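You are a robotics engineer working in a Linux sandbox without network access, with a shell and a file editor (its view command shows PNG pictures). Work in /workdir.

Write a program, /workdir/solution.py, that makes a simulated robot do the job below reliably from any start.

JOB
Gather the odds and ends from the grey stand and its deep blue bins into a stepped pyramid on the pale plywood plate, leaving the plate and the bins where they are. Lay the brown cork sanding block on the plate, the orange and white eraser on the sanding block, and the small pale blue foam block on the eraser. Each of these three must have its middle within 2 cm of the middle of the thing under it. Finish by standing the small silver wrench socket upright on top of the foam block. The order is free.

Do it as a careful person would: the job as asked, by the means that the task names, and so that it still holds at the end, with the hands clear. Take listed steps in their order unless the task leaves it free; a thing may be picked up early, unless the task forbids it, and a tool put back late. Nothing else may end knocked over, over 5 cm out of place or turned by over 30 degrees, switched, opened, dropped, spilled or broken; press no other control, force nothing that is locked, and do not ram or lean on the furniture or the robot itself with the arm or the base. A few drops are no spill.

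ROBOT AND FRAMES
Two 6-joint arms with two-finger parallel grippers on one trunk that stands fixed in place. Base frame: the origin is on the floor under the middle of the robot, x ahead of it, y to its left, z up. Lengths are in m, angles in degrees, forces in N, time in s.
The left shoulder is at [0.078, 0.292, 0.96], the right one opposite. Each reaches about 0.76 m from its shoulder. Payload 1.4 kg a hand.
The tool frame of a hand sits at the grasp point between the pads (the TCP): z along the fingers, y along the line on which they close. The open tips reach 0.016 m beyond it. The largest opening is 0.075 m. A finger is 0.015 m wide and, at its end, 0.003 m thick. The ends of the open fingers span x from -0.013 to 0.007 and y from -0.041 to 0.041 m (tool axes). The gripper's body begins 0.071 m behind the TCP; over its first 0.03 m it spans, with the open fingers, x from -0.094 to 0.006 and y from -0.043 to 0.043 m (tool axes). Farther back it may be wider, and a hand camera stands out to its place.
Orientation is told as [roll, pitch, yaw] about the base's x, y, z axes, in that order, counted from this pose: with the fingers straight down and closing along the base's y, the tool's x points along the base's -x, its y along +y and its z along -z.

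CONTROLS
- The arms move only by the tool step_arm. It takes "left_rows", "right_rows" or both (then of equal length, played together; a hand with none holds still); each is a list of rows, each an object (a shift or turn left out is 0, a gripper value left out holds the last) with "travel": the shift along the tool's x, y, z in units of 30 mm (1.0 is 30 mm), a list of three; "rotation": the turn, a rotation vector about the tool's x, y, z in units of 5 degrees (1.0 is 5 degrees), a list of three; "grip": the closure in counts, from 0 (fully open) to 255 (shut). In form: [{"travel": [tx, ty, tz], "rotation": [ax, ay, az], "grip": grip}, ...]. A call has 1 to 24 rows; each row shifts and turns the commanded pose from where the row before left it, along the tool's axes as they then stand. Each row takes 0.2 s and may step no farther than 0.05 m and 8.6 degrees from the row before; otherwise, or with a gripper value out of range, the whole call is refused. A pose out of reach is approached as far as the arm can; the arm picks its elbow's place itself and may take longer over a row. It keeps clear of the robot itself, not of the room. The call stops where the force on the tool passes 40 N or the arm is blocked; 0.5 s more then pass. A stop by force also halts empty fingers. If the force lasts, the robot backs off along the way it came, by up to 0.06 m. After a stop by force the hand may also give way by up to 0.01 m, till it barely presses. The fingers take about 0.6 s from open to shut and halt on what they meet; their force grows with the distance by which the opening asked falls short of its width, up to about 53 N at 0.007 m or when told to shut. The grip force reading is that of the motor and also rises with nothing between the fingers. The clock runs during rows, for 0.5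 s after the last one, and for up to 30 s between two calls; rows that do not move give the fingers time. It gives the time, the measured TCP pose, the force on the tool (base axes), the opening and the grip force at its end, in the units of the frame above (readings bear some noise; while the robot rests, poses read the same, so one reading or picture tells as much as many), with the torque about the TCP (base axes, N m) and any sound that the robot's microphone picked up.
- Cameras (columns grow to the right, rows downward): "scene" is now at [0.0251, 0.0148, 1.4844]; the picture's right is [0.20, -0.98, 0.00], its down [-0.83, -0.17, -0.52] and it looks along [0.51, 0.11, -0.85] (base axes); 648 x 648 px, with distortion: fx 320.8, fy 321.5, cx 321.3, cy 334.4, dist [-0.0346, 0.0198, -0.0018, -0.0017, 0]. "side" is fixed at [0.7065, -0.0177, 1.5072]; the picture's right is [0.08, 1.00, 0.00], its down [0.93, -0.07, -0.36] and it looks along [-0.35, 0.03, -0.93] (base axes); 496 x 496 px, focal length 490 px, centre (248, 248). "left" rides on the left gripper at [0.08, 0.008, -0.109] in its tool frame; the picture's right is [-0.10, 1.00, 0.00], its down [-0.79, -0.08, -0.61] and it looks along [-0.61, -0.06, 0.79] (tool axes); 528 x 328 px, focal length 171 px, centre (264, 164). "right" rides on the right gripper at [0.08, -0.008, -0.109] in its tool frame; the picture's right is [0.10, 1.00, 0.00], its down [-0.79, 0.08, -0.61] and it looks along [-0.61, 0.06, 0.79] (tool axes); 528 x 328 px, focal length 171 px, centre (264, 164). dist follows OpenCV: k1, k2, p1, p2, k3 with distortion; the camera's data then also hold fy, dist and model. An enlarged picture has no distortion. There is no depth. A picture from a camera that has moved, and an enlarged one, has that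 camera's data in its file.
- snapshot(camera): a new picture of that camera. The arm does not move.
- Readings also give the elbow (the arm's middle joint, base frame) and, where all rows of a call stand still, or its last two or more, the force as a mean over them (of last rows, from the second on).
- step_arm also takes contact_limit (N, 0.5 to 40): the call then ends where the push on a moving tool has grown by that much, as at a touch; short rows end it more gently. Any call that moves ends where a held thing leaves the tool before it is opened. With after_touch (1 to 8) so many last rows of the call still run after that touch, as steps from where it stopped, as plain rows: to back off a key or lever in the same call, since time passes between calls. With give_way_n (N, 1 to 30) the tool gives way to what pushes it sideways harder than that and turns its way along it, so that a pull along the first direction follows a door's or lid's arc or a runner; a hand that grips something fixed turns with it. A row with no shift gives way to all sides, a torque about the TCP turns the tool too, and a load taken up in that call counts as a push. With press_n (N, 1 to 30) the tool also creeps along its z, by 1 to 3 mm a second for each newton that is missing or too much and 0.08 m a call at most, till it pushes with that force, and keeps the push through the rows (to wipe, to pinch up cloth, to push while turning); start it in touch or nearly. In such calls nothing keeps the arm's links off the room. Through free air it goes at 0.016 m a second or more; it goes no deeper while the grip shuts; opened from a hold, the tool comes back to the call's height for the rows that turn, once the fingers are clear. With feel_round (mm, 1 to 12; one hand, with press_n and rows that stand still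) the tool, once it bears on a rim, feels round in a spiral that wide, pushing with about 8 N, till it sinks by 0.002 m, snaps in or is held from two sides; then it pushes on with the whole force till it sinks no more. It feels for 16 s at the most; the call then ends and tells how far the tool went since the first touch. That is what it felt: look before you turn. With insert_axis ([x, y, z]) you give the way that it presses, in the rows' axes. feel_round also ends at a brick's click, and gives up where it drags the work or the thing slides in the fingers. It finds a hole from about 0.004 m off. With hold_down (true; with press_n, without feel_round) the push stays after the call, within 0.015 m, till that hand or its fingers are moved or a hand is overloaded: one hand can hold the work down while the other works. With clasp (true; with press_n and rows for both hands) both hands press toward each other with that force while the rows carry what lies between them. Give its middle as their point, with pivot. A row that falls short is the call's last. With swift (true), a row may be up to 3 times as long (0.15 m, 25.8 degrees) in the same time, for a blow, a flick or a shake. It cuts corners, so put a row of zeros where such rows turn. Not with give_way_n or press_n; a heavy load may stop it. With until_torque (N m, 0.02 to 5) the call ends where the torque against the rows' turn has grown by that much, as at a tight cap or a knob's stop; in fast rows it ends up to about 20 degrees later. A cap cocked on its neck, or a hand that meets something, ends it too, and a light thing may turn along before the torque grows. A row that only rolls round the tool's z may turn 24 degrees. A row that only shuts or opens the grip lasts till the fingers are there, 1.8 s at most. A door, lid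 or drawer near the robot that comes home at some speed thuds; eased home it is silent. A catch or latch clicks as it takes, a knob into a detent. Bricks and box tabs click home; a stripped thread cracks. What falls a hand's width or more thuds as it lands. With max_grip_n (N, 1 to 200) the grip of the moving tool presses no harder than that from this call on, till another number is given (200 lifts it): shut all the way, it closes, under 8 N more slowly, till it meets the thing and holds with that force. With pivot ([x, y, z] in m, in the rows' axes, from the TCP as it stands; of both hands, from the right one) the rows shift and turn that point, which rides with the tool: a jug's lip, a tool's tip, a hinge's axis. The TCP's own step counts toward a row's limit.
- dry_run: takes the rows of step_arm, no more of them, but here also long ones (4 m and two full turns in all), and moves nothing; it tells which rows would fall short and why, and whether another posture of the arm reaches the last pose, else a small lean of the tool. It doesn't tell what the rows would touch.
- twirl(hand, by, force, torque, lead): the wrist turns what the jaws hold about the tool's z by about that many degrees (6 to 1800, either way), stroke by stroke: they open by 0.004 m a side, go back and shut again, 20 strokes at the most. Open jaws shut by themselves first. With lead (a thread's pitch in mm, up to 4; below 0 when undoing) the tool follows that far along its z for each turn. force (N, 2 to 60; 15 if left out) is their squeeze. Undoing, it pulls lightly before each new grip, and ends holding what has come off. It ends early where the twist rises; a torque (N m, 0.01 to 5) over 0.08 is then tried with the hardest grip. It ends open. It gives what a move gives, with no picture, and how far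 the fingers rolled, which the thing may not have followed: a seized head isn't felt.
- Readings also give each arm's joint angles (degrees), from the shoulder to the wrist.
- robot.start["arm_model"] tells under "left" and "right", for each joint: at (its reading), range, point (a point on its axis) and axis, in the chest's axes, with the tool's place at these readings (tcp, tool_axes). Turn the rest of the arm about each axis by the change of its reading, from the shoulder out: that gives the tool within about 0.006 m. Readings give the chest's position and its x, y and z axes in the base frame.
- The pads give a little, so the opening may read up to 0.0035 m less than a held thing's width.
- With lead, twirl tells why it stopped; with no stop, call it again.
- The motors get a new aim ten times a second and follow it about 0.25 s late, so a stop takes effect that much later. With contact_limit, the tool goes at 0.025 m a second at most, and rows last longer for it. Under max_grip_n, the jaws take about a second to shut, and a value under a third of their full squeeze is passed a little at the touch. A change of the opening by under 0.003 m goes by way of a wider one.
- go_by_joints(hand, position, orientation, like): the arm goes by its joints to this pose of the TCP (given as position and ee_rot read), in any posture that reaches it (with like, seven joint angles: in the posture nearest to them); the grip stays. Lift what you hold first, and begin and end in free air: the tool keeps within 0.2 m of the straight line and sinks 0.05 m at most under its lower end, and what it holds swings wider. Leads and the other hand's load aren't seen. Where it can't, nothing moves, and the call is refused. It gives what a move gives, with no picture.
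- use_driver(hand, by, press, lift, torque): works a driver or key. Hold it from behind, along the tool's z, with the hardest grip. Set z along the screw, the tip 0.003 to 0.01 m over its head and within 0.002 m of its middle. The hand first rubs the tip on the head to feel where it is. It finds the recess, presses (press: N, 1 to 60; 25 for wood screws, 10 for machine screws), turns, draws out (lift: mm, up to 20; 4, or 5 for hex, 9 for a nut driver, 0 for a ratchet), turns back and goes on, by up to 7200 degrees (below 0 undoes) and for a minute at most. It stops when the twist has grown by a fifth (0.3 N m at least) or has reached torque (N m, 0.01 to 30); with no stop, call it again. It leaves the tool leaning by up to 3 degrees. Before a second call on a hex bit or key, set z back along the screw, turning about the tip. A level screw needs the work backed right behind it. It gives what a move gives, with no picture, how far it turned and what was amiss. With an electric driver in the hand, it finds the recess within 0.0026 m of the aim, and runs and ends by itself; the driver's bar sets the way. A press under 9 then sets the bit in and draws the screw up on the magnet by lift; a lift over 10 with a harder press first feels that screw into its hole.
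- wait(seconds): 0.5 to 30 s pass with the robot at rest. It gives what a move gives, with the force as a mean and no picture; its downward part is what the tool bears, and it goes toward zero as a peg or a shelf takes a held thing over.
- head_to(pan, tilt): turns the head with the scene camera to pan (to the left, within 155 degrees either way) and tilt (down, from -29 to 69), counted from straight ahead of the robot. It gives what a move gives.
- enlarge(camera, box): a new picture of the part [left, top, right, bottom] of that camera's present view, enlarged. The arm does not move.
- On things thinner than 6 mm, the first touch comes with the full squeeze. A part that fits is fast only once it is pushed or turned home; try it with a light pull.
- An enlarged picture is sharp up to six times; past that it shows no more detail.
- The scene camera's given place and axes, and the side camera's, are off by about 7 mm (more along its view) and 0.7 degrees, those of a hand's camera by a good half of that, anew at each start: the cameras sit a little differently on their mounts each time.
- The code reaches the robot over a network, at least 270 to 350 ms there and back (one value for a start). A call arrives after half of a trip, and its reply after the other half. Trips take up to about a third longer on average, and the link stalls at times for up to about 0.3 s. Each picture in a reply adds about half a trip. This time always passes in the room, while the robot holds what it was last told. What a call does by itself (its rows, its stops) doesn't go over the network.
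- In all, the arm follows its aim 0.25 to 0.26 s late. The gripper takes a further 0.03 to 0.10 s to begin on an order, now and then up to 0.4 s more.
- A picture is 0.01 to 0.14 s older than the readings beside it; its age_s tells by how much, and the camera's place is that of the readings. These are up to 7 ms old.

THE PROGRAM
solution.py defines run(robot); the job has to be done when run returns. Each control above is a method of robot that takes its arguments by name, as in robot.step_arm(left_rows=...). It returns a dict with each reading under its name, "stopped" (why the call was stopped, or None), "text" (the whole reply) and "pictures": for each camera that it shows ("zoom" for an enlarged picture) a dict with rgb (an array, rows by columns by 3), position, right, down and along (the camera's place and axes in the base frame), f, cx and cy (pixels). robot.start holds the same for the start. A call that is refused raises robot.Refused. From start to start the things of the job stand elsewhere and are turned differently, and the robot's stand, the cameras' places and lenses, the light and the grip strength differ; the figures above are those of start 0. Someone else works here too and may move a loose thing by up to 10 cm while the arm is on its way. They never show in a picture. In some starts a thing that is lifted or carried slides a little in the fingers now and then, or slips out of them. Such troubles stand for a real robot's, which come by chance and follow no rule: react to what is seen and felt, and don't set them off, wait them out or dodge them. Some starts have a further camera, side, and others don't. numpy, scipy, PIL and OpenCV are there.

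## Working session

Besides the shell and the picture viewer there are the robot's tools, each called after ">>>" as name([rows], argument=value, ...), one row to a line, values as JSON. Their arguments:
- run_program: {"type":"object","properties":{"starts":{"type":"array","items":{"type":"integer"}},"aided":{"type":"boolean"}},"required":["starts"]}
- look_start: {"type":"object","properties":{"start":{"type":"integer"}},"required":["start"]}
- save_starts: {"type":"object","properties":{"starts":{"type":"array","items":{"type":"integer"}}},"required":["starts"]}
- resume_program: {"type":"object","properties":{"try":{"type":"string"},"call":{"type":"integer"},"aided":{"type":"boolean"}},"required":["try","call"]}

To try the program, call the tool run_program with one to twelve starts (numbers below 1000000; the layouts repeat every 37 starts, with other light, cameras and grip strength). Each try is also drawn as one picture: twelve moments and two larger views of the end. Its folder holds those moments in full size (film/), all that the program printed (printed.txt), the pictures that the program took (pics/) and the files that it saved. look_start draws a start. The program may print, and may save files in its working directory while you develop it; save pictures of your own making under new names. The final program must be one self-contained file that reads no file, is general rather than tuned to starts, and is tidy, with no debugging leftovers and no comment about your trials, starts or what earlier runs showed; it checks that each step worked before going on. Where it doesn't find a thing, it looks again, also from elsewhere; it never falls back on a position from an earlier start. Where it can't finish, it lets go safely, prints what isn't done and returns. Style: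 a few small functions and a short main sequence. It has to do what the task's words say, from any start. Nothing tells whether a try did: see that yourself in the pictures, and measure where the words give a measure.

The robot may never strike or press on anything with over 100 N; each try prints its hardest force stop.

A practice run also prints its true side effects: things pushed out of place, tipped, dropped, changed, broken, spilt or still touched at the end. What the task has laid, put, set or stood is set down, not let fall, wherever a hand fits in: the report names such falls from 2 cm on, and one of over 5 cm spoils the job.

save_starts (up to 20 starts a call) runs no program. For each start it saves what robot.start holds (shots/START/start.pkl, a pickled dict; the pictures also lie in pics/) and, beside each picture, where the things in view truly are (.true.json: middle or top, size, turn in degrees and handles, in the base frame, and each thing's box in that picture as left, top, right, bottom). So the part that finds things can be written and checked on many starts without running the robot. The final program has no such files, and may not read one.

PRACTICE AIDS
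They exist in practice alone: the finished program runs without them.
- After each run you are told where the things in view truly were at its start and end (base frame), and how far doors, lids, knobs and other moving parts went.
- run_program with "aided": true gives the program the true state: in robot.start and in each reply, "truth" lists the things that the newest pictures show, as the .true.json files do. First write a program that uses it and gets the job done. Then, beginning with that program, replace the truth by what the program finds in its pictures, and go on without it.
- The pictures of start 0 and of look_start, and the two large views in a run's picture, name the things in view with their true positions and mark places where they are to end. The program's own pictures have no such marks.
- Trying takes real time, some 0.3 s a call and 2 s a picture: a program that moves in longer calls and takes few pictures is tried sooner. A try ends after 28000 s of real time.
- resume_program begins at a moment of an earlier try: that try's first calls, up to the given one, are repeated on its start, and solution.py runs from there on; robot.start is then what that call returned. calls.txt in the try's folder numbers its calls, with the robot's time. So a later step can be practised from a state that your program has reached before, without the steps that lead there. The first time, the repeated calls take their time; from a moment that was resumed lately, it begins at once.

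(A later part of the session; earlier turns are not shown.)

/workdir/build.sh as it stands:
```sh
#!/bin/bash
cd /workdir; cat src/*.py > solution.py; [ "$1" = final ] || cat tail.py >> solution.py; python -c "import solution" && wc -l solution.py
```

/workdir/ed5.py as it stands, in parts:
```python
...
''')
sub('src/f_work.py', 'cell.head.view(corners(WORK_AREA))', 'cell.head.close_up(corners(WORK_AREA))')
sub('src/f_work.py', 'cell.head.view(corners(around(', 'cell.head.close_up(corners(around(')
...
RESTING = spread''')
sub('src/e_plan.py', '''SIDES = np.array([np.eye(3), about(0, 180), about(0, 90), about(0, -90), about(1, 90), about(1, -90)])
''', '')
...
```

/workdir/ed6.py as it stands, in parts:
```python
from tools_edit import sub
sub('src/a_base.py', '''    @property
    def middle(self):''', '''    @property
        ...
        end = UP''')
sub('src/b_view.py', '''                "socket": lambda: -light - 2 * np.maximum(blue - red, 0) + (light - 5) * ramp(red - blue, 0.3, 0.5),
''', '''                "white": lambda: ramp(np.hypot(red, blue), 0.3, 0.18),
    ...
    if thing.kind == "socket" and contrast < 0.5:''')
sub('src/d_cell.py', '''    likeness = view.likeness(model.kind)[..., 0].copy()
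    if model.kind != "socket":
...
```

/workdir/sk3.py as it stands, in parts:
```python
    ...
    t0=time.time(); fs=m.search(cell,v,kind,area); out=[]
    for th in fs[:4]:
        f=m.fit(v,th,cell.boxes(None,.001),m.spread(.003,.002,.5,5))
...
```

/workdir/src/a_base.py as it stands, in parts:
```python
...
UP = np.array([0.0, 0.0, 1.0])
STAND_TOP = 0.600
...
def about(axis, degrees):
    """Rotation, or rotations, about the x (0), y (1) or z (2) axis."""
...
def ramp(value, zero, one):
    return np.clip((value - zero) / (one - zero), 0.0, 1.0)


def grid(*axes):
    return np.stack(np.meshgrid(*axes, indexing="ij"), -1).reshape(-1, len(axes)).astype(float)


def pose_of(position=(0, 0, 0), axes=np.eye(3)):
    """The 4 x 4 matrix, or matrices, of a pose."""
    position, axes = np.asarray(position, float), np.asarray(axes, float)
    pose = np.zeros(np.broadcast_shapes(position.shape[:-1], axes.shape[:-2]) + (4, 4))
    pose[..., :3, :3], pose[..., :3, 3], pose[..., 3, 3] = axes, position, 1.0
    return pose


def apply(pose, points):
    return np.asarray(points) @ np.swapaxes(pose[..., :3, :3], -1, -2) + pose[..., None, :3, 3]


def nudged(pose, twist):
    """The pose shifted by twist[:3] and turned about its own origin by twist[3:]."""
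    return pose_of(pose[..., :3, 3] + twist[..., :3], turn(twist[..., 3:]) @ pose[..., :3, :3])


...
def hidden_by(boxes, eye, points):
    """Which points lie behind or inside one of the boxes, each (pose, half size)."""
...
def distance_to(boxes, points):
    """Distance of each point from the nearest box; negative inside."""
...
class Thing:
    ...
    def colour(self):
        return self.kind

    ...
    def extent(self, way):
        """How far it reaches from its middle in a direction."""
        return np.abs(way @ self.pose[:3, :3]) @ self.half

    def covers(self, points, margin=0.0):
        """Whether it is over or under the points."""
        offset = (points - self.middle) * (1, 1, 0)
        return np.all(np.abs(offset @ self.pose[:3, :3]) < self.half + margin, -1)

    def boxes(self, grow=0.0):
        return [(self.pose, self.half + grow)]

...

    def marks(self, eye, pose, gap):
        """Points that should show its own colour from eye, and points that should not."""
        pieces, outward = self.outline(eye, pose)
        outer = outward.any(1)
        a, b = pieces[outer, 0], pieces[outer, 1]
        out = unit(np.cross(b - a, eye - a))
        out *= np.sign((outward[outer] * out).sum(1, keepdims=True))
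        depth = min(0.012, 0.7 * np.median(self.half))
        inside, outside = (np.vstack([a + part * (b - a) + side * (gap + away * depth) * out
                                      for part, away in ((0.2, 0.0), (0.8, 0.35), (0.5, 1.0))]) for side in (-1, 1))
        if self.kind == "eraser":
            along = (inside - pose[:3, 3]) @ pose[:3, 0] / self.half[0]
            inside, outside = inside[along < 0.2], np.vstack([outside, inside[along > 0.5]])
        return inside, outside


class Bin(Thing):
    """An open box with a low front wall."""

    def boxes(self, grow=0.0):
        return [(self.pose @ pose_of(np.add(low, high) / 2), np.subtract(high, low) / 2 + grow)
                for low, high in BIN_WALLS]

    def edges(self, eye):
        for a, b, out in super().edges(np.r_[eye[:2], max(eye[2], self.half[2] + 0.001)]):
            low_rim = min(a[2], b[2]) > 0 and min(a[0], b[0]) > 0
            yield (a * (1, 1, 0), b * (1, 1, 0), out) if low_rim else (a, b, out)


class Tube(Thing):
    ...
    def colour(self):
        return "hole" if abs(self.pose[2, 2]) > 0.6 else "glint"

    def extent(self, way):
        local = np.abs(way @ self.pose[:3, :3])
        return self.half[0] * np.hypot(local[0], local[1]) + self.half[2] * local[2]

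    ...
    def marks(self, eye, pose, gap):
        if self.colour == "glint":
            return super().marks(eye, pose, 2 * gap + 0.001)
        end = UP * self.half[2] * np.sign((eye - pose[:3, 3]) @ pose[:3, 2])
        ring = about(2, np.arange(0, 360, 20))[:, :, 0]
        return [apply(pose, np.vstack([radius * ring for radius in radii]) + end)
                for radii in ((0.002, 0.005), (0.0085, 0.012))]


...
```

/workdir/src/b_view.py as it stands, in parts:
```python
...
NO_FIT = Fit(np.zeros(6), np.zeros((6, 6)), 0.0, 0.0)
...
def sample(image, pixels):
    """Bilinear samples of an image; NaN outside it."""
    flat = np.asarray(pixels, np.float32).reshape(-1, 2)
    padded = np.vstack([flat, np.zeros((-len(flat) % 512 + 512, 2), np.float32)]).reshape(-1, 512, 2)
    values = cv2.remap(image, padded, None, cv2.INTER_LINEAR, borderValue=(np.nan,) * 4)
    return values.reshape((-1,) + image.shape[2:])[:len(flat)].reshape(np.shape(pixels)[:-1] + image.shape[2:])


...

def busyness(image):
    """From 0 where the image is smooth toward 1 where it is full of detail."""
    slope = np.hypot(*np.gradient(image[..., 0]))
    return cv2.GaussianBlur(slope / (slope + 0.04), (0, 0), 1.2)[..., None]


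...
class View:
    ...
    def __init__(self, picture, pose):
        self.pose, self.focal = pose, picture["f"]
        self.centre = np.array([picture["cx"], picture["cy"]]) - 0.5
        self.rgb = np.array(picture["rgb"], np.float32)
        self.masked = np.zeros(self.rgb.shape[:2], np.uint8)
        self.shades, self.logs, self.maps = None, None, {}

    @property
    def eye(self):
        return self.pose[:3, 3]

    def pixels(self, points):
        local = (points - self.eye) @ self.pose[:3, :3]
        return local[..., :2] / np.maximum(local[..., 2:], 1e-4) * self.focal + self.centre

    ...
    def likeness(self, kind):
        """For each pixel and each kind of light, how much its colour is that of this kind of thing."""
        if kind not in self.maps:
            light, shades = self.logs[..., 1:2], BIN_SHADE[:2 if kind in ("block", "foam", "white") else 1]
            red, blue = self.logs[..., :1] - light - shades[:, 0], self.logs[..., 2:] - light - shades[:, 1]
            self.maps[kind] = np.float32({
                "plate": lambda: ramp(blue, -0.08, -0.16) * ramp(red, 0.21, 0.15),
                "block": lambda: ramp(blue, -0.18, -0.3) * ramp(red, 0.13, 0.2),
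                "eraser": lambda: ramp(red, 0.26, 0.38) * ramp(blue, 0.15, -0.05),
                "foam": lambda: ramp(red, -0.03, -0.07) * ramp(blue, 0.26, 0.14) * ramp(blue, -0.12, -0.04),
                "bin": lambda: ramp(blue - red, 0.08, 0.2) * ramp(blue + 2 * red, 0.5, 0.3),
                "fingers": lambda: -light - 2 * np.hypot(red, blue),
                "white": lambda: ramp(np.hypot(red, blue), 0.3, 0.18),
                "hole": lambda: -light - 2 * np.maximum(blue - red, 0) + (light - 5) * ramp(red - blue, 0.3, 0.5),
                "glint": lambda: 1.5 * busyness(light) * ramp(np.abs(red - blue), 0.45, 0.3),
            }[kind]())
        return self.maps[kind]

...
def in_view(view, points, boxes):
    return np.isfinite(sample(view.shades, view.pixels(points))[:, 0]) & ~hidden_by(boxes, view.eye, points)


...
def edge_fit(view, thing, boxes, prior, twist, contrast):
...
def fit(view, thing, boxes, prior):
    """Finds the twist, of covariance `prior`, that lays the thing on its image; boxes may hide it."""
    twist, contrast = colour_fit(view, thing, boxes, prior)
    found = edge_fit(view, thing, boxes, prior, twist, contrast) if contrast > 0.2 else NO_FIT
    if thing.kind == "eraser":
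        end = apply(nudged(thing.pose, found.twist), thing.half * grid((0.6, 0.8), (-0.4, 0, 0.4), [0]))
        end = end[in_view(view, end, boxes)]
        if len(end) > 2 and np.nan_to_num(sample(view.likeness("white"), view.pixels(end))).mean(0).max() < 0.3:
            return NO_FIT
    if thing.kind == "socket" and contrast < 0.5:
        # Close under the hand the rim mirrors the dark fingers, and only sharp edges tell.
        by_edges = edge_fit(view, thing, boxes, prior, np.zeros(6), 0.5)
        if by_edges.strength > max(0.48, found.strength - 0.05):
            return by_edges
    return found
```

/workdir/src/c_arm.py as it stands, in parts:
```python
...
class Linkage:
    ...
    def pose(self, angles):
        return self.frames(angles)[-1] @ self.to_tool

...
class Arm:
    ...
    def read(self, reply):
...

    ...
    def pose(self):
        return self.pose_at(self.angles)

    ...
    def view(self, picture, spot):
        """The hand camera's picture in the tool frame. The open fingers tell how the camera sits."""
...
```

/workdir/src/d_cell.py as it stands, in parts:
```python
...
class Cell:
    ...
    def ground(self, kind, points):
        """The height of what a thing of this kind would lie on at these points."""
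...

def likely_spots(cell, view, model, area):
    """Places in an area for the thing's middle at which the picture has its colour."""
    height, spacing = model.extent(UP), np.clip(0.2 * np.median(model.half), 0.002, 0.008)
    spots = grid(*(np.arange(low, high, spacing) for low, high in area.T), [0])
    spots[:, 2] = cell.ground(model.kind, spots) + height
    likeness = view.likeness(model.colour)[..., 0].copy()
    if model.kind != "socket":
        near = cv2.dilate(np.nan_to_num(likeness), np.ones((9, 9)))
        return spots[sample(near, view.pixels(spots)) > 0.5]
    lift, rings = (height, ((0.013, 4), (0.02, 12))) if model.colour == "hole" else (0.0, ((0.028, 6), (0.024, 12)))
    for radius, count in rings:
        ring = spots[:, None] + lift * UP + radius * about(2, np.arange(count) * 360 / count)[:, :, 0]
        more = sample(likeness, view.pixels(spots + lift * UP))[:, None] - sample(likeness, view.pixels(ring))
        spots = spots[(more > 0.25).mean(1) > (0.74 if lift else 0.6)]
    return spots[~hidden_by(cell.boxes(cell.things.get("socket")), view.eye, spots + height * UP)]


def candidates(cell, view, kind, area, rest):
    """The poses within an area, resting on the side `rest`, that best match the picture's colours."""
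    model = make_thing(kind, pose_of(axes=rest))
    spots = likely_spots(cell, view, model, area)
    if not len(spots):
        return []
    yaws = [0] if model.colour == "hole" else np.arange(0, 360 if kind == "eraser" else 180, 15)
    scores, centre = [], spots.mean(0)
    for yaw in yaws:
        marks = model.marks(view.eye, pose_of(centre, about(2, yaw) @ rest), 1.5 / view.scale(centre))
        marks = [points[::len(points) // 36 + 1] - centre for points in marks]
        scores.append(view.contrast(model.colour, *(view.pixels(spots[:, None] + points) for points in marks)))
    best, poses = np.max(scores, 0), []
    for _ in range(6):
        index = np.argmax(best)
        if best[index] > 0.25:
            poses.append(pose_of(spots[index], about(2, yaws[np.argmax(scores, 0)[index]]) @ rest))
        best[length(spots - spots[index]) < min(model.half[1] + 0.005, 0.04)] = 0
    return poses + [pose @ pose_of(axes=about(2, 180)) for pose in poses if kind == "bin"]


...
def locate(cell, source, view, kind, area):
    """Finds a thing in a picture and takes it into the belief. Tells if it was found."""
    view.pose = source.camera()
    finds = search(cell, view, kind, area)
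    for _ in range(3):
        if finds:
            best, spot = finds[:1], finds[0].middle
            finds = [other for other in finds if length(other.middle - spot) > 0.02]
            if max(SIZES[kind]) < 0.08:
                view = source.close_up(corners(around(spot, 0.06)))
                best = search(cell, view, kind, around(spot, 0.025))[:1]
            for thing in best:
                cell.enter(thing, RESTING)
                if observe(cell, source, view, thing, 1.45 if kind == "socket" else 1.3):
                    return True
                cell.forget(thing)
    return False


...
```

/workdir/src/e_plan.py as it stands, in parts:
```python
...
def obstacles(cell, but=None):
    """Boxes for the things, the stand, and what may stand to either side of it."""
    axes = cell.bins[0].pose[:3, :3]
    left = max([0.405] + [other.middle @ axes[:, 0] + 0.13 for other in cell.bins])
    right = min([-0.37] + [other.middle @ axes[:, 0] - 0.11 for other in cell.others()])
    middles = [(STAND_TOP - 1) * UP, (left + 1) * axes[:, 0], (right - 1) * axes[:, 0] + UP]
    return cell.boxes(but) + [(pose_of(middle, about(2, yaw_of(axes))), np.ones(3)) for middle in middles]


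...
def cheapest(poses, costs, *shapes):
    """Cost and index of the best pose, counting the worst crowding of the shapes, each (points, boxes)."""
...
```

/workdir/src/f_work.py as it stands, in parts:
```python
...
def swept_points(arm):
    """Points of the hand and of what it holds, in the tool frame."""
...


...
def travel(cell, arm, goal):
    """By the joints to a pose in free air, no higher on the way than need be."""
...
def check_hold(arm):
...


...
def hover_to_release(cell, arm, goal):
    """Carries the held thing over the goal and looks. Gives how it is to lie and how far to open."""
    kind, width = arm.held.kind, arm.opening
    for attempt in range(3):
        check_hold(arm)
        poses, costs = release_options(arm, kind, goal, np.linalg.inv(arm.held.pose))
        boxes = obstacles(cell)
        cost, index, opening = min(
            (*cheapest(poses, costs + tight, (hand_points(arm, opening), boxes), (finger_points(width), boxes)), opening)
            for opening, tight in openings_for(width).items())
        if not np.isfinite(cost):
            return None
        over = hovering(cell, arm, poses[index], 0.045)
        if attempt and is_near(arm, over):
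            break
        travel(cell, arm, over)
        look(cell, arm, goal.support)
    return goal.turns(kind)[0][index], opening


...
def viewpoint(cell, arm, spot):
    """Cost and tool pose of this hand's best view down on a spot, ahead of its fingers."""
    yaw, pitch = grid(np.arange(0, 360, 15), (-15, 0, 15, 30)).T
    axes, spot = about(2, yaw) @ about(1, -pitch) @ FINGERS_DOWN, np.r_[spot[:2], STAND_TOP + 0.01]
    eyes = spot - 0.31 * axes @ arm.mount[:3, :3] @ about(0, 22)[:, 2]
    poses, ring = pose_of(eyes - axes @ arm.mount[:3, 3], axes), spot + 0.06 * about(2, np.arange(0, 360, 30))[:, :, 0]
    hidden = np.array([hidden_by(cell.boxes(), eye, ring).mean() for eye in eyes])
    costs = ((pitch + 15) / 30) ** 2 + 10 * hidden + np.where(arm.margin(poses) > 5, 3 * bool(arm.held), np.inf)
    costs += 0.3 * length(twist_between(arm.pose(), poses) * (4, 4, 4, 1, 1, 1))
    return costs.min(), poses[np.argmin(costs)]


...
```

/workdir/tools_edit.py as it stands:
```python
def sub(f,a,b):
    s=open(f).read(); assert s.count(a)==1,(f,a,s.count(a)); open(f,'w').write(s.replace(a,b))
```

View /tmp/lv.png

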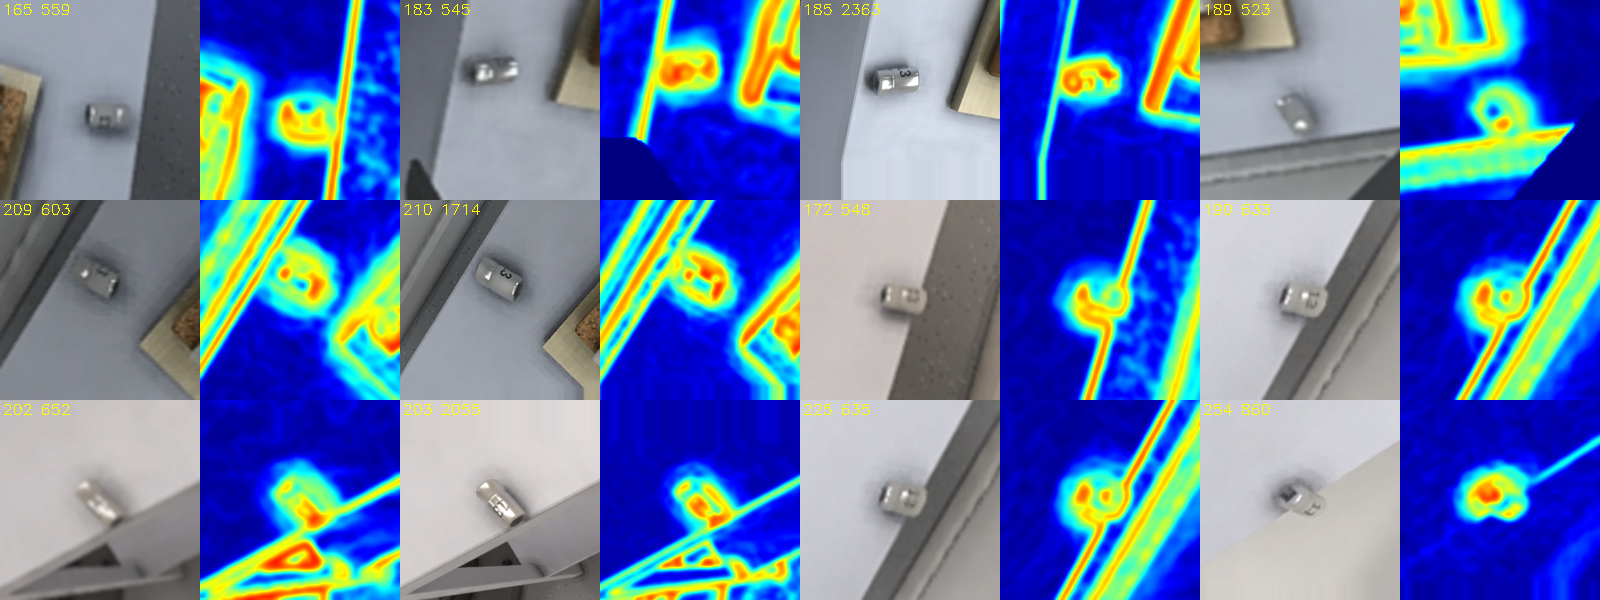

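```bash
cd /workdir && cat > ed7.py <<'EOF'
from tools_edit import sub
sub('src/b_view.py', '''def busyness(image):
    """From 0 where the image is smooth toward 1 where it is full of detail."""
    slope = np.hypot(*np.gradient(image[..., 0]))
    return cv2.GaussianBlur(slope / (slope + 0.04), (0, 0), 1.2)[..., None]
''', '''def busyness(image, scale):
    """0 where the image is smooth or has straight edges only, about 1 where edges run all ways."""
    slopes = np.array(np.gradient(image[..., 0]))
    down, right = slopes / (np.hypot(*slopes) + 0.04)
    a, b, c = (cv2.GaussianBlur(part, (0, 0), 0.004 * scale) for part in (down ** 2, down * right, right ** 2))
    return 3 * np.sqrt(np.maximum((a + c) / 2 - np.hypot((a - c) / 2, b), 0))[..., None]
''')
sub('src/b_view.py', '''lambda: 1.5 * busyness(light) * ramp(np.abs(red - blue), 0.45, 0.3),''', '''lambda: busyness(light, self.usual_scale),''')
sub('src/b_view.py', '''        self.shades, self.logs, self.maps = None, None, {}
''', '''        self.shades, self.logs, self.maps = None, None, {}
        self.usual_scale = 600 if self.focal < 250 or self.rgb.shape[0] > self.focal / 1.2 else 2000
''')
sub('src/a_base.py', '''            return super().marks(eye, pose, 2 * gap + 0.001)
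''', '''            return super().marks(eye, pose, 0.003)[0], super().marks(eye, pose, 0.012)[1]
''')
sub('src/a_base.py', '''        if self.kind == "eraser":
            along''', '''        if self.kind == "eraser":
            along''')
sub('src/a_base.py', '''    def marks(self, eye, pose, gap):
        if self.colour == "glint":''', '''    def neutral_marks(self):
        return grid([0], [0], (-0.008, -0.003, 0.003, 0.008))

    def marks(self, eye, pose, gap):
        if self.colour == "glint":''')
sub('src/a_base.py', '''

class Bin(Thing):''', '''
    def neutral_marks(self):
        """Points in its own frame that must look white or grey."""
        return self.half * grid((0.6, 0.8), (-0.4, 0, 0.4), [0]) if self.kind == "eraser" else np.zeros((0, 3))


class Bin(Thing):''')
sub('src/b_view.py', '''    if thing.kind == "eraser":
        end = apply(nudged(thing.pose, found.twist), thing.half * grid((0.6, 0.8), (-0.4, 0, 0.4), [0]))
        end = end[in_view(view, end, boxes)]
        if len(end) > 2 and np.nan_to_num(sample(view.likeness("white"), view.pixels(end))).mean(0).max() < 0.3:
            return NO_FIT
    if thing.kind == "socket" and contrast < 0.5:
        # Close under the hand the rim mirrors the dark fingers, and only sharp edges tell.
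        by_edges = edge_fit(view, thing, boxes, prior, np.zeros(6), 0.5)
        if by_edges.strength > max(0.48, found.strength - 0.05):
            return by_edges
    return found
''', '''    if thing.colour == "hole" and contrast < 0.5:
        # Close under the hand the rim mirrors the dark fingers, and only sharp edges tell.
        by_edges = edge_fit(view, thing, boxes, prior, np.zeros(6), 0.5)
        found = by_edges if by_edges.strength > max(0.48, found.strength - 0.05) else found
    neutral = apply(nudged(thing.pose, found.twist), thing.neutral_marks())
    neutral = view.pixels(neutral[in_view(view, neutral, boxes)])
    if len(neutral) > 2 and np.nan_to_num(sample(view.likeness("white"), neutral)).mean(0).max() < 0.3:
        return NO_FIT
    return found
''')
sub('src/d_cell.py', '''((0.028, 6), (0.024, 12)))''', '''((0.034, 6), (0.03, 12)))''')
sub('src/d_cell.py', '''        spots = spots[(more > 0.25).mean(1) > (0.74 if lift else 0.6)]
''', '''        spots = spots[(more > 0.25).mean(1) > (0.74 if lift else 0.6)]
    spots = spots[distance_to(cell.boxes(cell.things.get("socket")), np.float32(spots + 0.003 * UP)) > 0.006] if len(spots) else spots
''')
sub('src/d_cell.py', '''    return poses + [pose @ pose_of(axes=about(2, 180)) for pose in poses if kind == "bin"]''',
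'''    turns = {"bin": (0, 180), "glint": range(0, 180, 30)}.get(model.colour, [0])
    return [pose_of(pose[:3, 3], about(2, yaw) @ pose[:3, :3]) for pose in poses[:3 if len(turns) > 2 else 6] for yaw in turns]''')
EOF
python ed7.py && ./build.sh && sed -i 's/for th in fs\[:4\]:/seen=[]\n    for th in fs:\n        if any(m.length(th.middle-s)<.02 for s in seen) or len(seen)>2: continue\n        seen.append(th.middle)/' sk3.py && (python sk3.py 013_start14 socket 163 212 > /tmp/a.txt & python sk3.py 013_start8 socket 170 275 > /tmp/b.txt; wait; cat /tmp/a.txt /tmp/b.txt)
```

```text
1752 solution.py
165 scene 559 1.9s 12.0 594mm r2 y0 0.95/0.34
169 left 479 0.9s 12.0 79mm r1 y147 1.03/0.53 | 34mm r1 y156 0.00/0.00 | 99mm r1 y146 0.94/0.46
180 left 602 0.8s 12.0 15mm r1 y-172 0.78/0.57
183 right 545 0.9s 12.0 22mm r1 y-171 1.03/0.46
185 right 2363 0.9s 12.0 15mm r1 y-171 0.88/0.42
189 right 523 0.7s 12.0 10mm r1 y177 0.73/0.42
191 right 639 0.9s 12.0 56mm r2 y-2 0.93/0.30 | 22mm r1 y16 0.90/0.32 | 135mm r1 y-117 0.66/0.34
193 scene 559 1.4s 12.0 594mm r2 y0 0.97/0.33 | 497mm r1 y178 0.75/0.32
198 left 476 0.9s 12.0 32mm r1 y179 0.00/0.00 | 74mm r1 y147 0.93/0.47 | 94mm r1 y147 0.96/0.46
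207 left 581 1.0s 12.0 103mm r1 y92 0.49/0.17 | 99mm r1 y112 0.63/0.49 | 16mm r1 y-172 0.70/0.51
209 left 603 0.8s 12.0 14mm r1 y11 0.77/0.56
210 left 1714 0.8s 12.0 13mm r1 y-168 0.71/0.55
172 scene 548 2.4s -167.0 2mm r1 y12 0.71/0.62 | 645mm r1 y38 0.00/0.00 | 622mm r2 y-0 0.63/0.32
177 left 484 1.0s -167.0 4mm r1 y7 0.82/0.43
186 left 485 0.9s -167.0 3mm r1 y-171 0.85/0.39 | 33mm r2 y-0 0.42/0.37
190 left 633 0.8s -167.0 1mm r1 y-167 0.77/0.61
194 right 518 0.8s -167.0 4mm r1 y-176 0.83/0.33
197 left 652 1.1s -167.0 6mm r1 y-164 0.77/0.33 | 33mm r2 y0 0.60/0.34
200 right 527 0.0s -167.0 
202 right 652 1.2s -167.0 3mm r1 y14 0.85/0.45 | 165mm r1 y-171 0.65/0.35 | 39mm r2 y-0 0.65/0.32
203 right 2055 0.9s -167.0 4mm r1 y-165 0.74/0.41
205 scene 552 1.7s -167.0 2mm r1 y11 0.76/0.63 | 644mm r1 y38 0.00/0.00
209 scene 552 1.2s -167.0 2mm r1 y11 0.75/0.63 | 650mm r1 y41 0.68/0.53 | 622mm r2 y-0 0.66/0.36
214 left 481 0.6s -167.0 5mm r1 y14 0.84/0.39
223 left 483 0.6s -167.0 3mm r1 y-161 0.84/0.39 | 32mm r2 y-0 0.41/0.35
225 left 635 0.5s -167.0 1mm r1 y14 0.77/0.60
229 right 520 0.7s -167.0 4mm r1 y-177 0.83/0.40
232 left 659 0.6s -167.0 6mm r1 y-173 0.77/0.36
235 right 529 0.0s -167.0 
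237 right 644 0.7s -167.0 4mm r1 y10 0.86/0.46 | 62mm r1 y68 0.55/0.31
239 scene 552 1.0s -167.0 2mm r1 y11 0.76/0.63 | 640mm r1 y103 0.00/0.00
244 left 478 0.6s -167.0 7mm r1 y-169 0.82/0.36
253 left 482 0.6s -167.0 3mm r1 y-164 0.84/0.39 | 31mm r2 y-0 0.42/0.35
254 left 860 0.6s -167.0 1mm r1 y18 0.86/0.33
256 left 631 0.7s -167.0 1mm r1 y-166 0.74/0.59
261 right 520 0.8s -167.0 11mm r1 y178 0.85/0.33
264 left 657 0.7s -167.0 5mm r1 y-161 0.76/0.33
267 right 526 0.0s -167.0 
269 right 651 0.8s -167.0 4mm r1 y13 0.87/0.47 | 157mm r1 y-177 0.63/0.30 | 39mm r2 y-0 0.65/0.31
270 right 2092 0.7s -167.0 4mm r1 y-165 0.74/0.42
272 scene 552 1.1s -167.0 644mm r1 y11 0.00/0.00 | 2mm r1 y11 0.76/0.63 | 609mm r2 y-0 0.67/0.13
275 scene 552 1.1s -167.0 645mm r1 y11 0.00/0.00 | 2mm r1 y11 0.77/0.63 | 622mm r2 y-0 0.62/0.36
```

```bash
cd /workdir && cat > ed8.py <<'EOF'
from tools_edit import sub
sub('src/b_view.py', '''        self.shades, self.logs, self.maps = None, None, {}
        self.usual_scale = 600 if self.focal < 250 or self.rgb.shape[0] > self.focal / 1.2 else 2000
''', '''        self.shades, self.logs, self.maps = None, None, {}
        self.usual_scale = 0.9 * self.focal / max(self.eye[2] - STAND_TOP, 0.1)
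''')
sub('src/d_cell.py', '''    return [pose_of(pose[:3, 3], about(2, yaw) @ pose[:3, :3]) for pose in poses[:3 if len(turns) > 2 else 6] for yaw in turns]''',
'''    return [pose_of(pose[:3, 3], about(2, yaw) @ pose[:3, :3]) for pose in poses for yaw in turns]''')
sub('src/d_cell.py', '''1.45 if kind == "socket" else 1.3''', '''1.45 if thing.colour == "hole" else 1.3''')
EOF
python ed8.py && ./build.sh; grep -B7 -A3 "STOPPED" runs/013_start8/trace.txt | cut -c1-170 | head -30; grep -B3 "no hand can" runs/013_start8/trace.txt | cut -c1-170 | head -16; python sk3.py 013_start14 socket 163 195 | grep scene
```

```text
1752 solution.py
[333 720.5]   locate socket False soc:0.00/0.00/0
[333 720.5] INSPECT [ 620. -100.] ['socket']
[334 726.2]     move l 414 miss [-1.2  0.2 -0.6]
[335 730.7]     move r 423 miss [-0.5  1.3 -2.6]
[336 730.7]   look r z0.791 jump [-1.1  0.8  0.2]  pla:0.97/0.40/1
[336 730.7]   locate socket False soc:0.43/0.08/0
[336 730.7] INSPECT [ 620. -300.] ['socket']
[337 734.2]    STOPPED stopped in row 8 (right hand): the arm was blocked; the commanded pose is now the measured one
[337 734.2]     move r 196 miss [-0.3  7.8 -6.5]
[337 734.2] TROUBLE the right arm stopped: stopped in row 8 (right hand): the arm was blocked; the commanded pose is now the measured one
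[338 739.1]     move r 389 miss [-1.6  2.6  1.7]
--
[369 806.8]   locate socket False soc:0.00/0.00/0
[369 806.8] INSPECT [ 620. -100.] ['socket']
[370 812.4]     move l 415 miss [-0.2 -0.2  0.5]
[371 816.9]     move r 423 miss [-0.2 -3.7 -1.5]
[372 816.9]   look r z0.792 jump [0. 0. 0.]  pla:0.97/0.35/1
[372 816.9]   locate socket False soc:0.32/0.16/3
[372 816.9] INSPECT [ 620. -300.] ['socket']
[373 820.5]    STOPPED stopped in row 8 (right hand): the arm was blocked; the commanded pose is now the measured one
[373 820.5]     move r 191 miss [ -2.3   8.8 -10.4]
[373 820.5] TROUBLE the right arm stopped: stopped in row 8 (right hand): the arm was blocked; the commanded pose is now the measured one
[374 825.4]     move r 391 miss [0.6 3.5 2.4]
[206 444.4]   head False soc:1.17/0.39/6 [777.9 320.7 614. ] [292.9 506.7   5. ]
[207 444.4]   head False soc:1.17/0.36/0 [786.3 368.1 614. ] [301.3 554.1   5. ]
[208 444.4]   head True soc:1.30/0.51/6 [777.3 319.4 614. ] [292.3 505.4   5. ]
[208 444.4] TROUBLE no hand can take the socket where it belongs
--
[271 583.5]     move r 390 miss [-0.5 -0.3  4.4]
[273 583.5]   head False soc:1.23/0.38/6 [778.5 320.1 614. ] [293.5 506.1   5. ]
[274 583.5]   head True soc:1.21/0.48/7 [777.8 319.2 614. ] [292.8 505.2   5. ]
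[274 583.5] TROUBLE no hand can take the socket where it belongs
--
[276 583.5]   head False soc:1.16/0.37/6 [778.2 321.1 614. ] [293.2 507.1   5. ]
[277 583.5]   head False soc:1.19/0.32/9 [804.5 335.1 609.2] [319.5 521.1   0.2]
[278 583.5]   head True soc:1.30/0.45/7 [777.5 319.8 614. ] [292.5 505.8   5. ]
[278 583.5] TROUBLE no hand can take the socket where it belongs
--
[305 660.4] TROUBLE not found: socket
165 scene 559 2.3s 12.0 12mm r1 y13 0.81/0.57 | 594mm r2 y0 0.95/0.34 | 614mm r1 y152 0.00/0.00
193 scene 559 1.5s 12.0 13mm r1 y13 0.81/0.58 | 605mm r1 y177 0.00/0.00 | 593mm r1 y136 0.92/0.50
```

```bash
cd /workdir && cat > ed9.py <<'EOF'
from tools_edit import sub
s=open('src/d_cell.py').read()
a=s.index('def likely_spots'); b=s.index('def candidates')
s=s[:a]+'''def likely_spots(cell, view, model, area):
    """Places in an area for the thing's middle at which the picture has its colour."""
    spacing = np.clip(0.2 * np.median(model.half), 0.002, 0.008)
    spots = grid(*(np.arange(low, high, spacing) for low, high in area.T), [0])
    spots[:, 2] = cell.ground(model.kind, spots) + model.extent(UP)
    if model.kind == "socket":
        return socket_spots(cell, view, model, spots)
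    near = cv2.dilate(np.nan_to_num(view.likeness(model.colour)[..., 0]), np.ones((9, 9)))
    return spots[sample(near, view.pixels(spots)) > 0.5]


def socket_spots(cell, view, model, spots):
    """The free spots that stand out from a ring round them, but for those in a bin that is none of ours."""
    lift, radii, share = (model.half[2], (0.013, 0.02), 0.74) if model.colour == "hole" else (0.0, (0.034, 0.03), 0.6)

    def ring(colour, radius, count):
        offsets = radius * about(2, np.arange(count) * 360 / count)[:, :, 0] + lift * UP
        return sample(view.likeness(colour), view.pixels(spots[:, None] + offsets))[..., 0]

    for radius, count in zip(radii, (4, 12)):
        spots = spots[(ring(model.colour, 0, 1) - ring(model.colour, radius, count) > 0.25).mean(1) > share]
    if not len(spots):
        return spots
    foreign = (np.nan_to_num(ring("bin", 0.02, 12)).mean(1) > 0.4) & (cell.ground("plate", spots) == STAND_TOP)
    free = distance_to(cell.boxes(), np.float32(spots + 0.003 * UP)) > 0.006
    return spots[free & ~foreign & ~hidden_by(cell.boxes(), view.eye, spots + lift * UP)]


'''+s[b:]
open('src/d_cell.py','w').write(s)
sub('src/f_work.py', '''    return costs.min(), poses[np.argmin(costs)]
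''', '''    cost, index = cheapest(poses, costs, (swept_points(arm), obstacles(cell)))
    return cost, poses[index]
''')
sub('src/e_plan.py', '''    axes = cell.bins[0].pose[:3, :3]
    left = max''', '''    axes = cell.bins[0].pose[:3, :3] if cell.bins else about(2, 90)
    left = max''')
sub('src/f_work.py', '''        travel(cell, arm, over)
''', '''        travel(cell, arm, over)
        check_hold(arm)
''')
sub('src/f_work.py', '''    for attempt in range(3):
        check_hold(arm)
''', '''    for attempt in range(3):
''')
EOF
python ed9.py && ./build.sh; python sk3.py 013_start8 socket 170 280 | grep scene | head -3; cat t10.py | head -30; ls t*.py | tr '\n' ' '; grep -l "search(" t*.py
```

```text
1763 solution.py
172 scene 548 2.1s -167.0 650mm r1 y27 0.92/0.44 | 2mm r1 y12 0.72/0.62 | 622mm r2 y-0 0.63/0.32
205 scene 552 2.5s -167.0 649mm r1 y33 0.97/0.52 | 2mm r1 y11 0.77/0.63
209 scene 552 1.8s -167.0 651mm r1 y34 0.78/0.44 | 2mm r1 y11 0.76/0.62 | 622mm r2 y-0 0.66/0.36
from dev import *
import dev
class Fake:
    def __init__(s,st): s.start=st
    def enlarge(s,**k): return s.next
ims=[]
for s in [1,2,7,10,13]:
    L=pickle.load(open(f'runs/006_start{s}/log.pkl','rb')); R=Fake(L[0][1]); D=dict(L)
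    TH=true_things(tools.truth(s).values())
    cell=Cell(R); R.next=D['zoom']; V=cell.head.view(corners(WORK_AREA))
    for k in ['bin','bin']+STACK[:-1]: 
        if not search(cell,cell.head,V,k,WORK_AREA): print('MISSING',k)
    for tag in ('zoom','zoom_s'):
      R.next=D[tag]; V=cell.head.view(corners(WORK_AREA)); out=[]
      for p in candidates(cell,V,'socket',WORK_AREA,np.eye(3)):
        t=make_thing('socket',p); f=fit(V,t,cell.boxes(None,.001),spread(.005,.004,.7,6)); d=length(p[:2,3]-TH['socket'].middle[:2])
        out.append(f'{d*1000:.0f}:{f.contrast:.2f}/{f.strength:.2f}')
        if d<.03:
            k=6 if tag=='zoom' else 3; c=V.pixels(t.middle).astype(int); im=cv2.resize(np.uint8(V.rgb),None,fx=k,fy=k,interpolation=cv2.INTER_CUBIC); draw(im,V,t,nudged(p,f.twist),k=k)
            ims.append(im[c[1]*k-110:c[1]*k+110,c[0]*k-110:c[0]*k+110])
      print(s,tag,*out)
sheet(ims,6,'pics/a.png')
t1.py t10.py t11.py t12.py t13.py t14.py t15.py t16.py t17.py t18.py t19.py t2.py t20.py t3.py t4.py t5.py t6.py t7.py t8.py t9.py tail.py tools.py tools_edit.py t10.py
t8.py
```

```bash
cd /workdir && python - <<'EOF'
from tools_edit import sub
sub('src/d_cell.py', '''    foreign = (np.nan_to_num(ring("bin", 0.02, 12)).mean(1) > 0.4) & (cell.ground("plate", spots) == STAND_TOP)
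''', '''    foreign = np.nan_to_num(ring("bin", 0.02, 12)).mean(1) > 0.4
    for other in cell.bins:
        foreign &= ~other.covers(spots, 0.05)
''')
EOF
./build.sh; cat > summ.py <<'EOF'
"""python summ.py RUNPREFIX : one line a start"""
import sys,glob,re
for d in sorted(glob.glob(f'/workdir/runs/{sys.argv[1]}_*'),key=lambda d:int(d.split('start')[1])):
    L=open(d+'/trace.txt').read().splitlines(); out=[]
    for l in L:
        n=l[1:l.index(']')].split()[0] if l.startswith('[') else ''
        b=l[l.index(']')+1:].strip() if l.startswith('[') else l
        if b.startswith('PICK'): p=b.split(); out.append(f'{p[1][0]}{p[2][0]}{p[3]}')
        elif b.startswith('PLACED'): out.append('='+re.sub(r'\s+',',',b.split('true')[1].strip(' []').strip()).replace('.','').rsplit(',',1)[0] if 'true [' in b else '=')
        elif b.startswith('TROUBLE'): out.append(f'<{n}:{b[8:]}>')
        elif b.startswith('TRUTH'): out.append(f'({n}:{b.split()[2]}'+re.sub(r'[\s.]+',' ',b[b.index("["):])+')')
        elif b.startswith(('STOPPED','THUD','PUSH','CRASH')): out.append(f'!{n}:{b[:40]}')
    print(d.split('_')[-1],' '.join(out))
EOF
python summ.py 012 | cut -c1-400 | head -3
```

```text
1765 solution.py
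start4 bl2.6 =5,-7 el4.4 =-3,3 fl1.6 =0,0 sr0.0 =-4,-1
start6 br0.2 =1,1 el0.4 =2,-1 fl0.8 =-2,-1 sr0.0 <82:the socket is not where it was> sl0.2 <89:the socket is not where it was> el0.4 <99:the eraser is not where it was> er0.2 (121:foam[ -7 -16 0 ] tilt 0) <121:the eraser is not between the fingers> er0.2 <147:the eraser is not where it was> fr0.0 (160:eraser[1 4 0 ] tilt 0) (161:eraser[-2 -2 0 ] tilt 0) er0.1 <180:the eraser is not between the fin
start7 br0.3 =0,2 er0.4 (36:eraser[-72 -61 0 ] tilt 0) <40:the eraser is not between the fingers> er6.0 =0,-2 fr3.5 (88:eraser[2 0 0 ] tilt 0) =1,0 sr0.0 (102:foam[-4 7 0 ] tilt 0) <102:the socket is not between the fingers> sr0.1 <115:the socket is not where it was> sr0.0 (127:eraser[14 -8 0 ] tilt 0) (127:foam[14 -8 0 ] tilt 0) =-8,3
```

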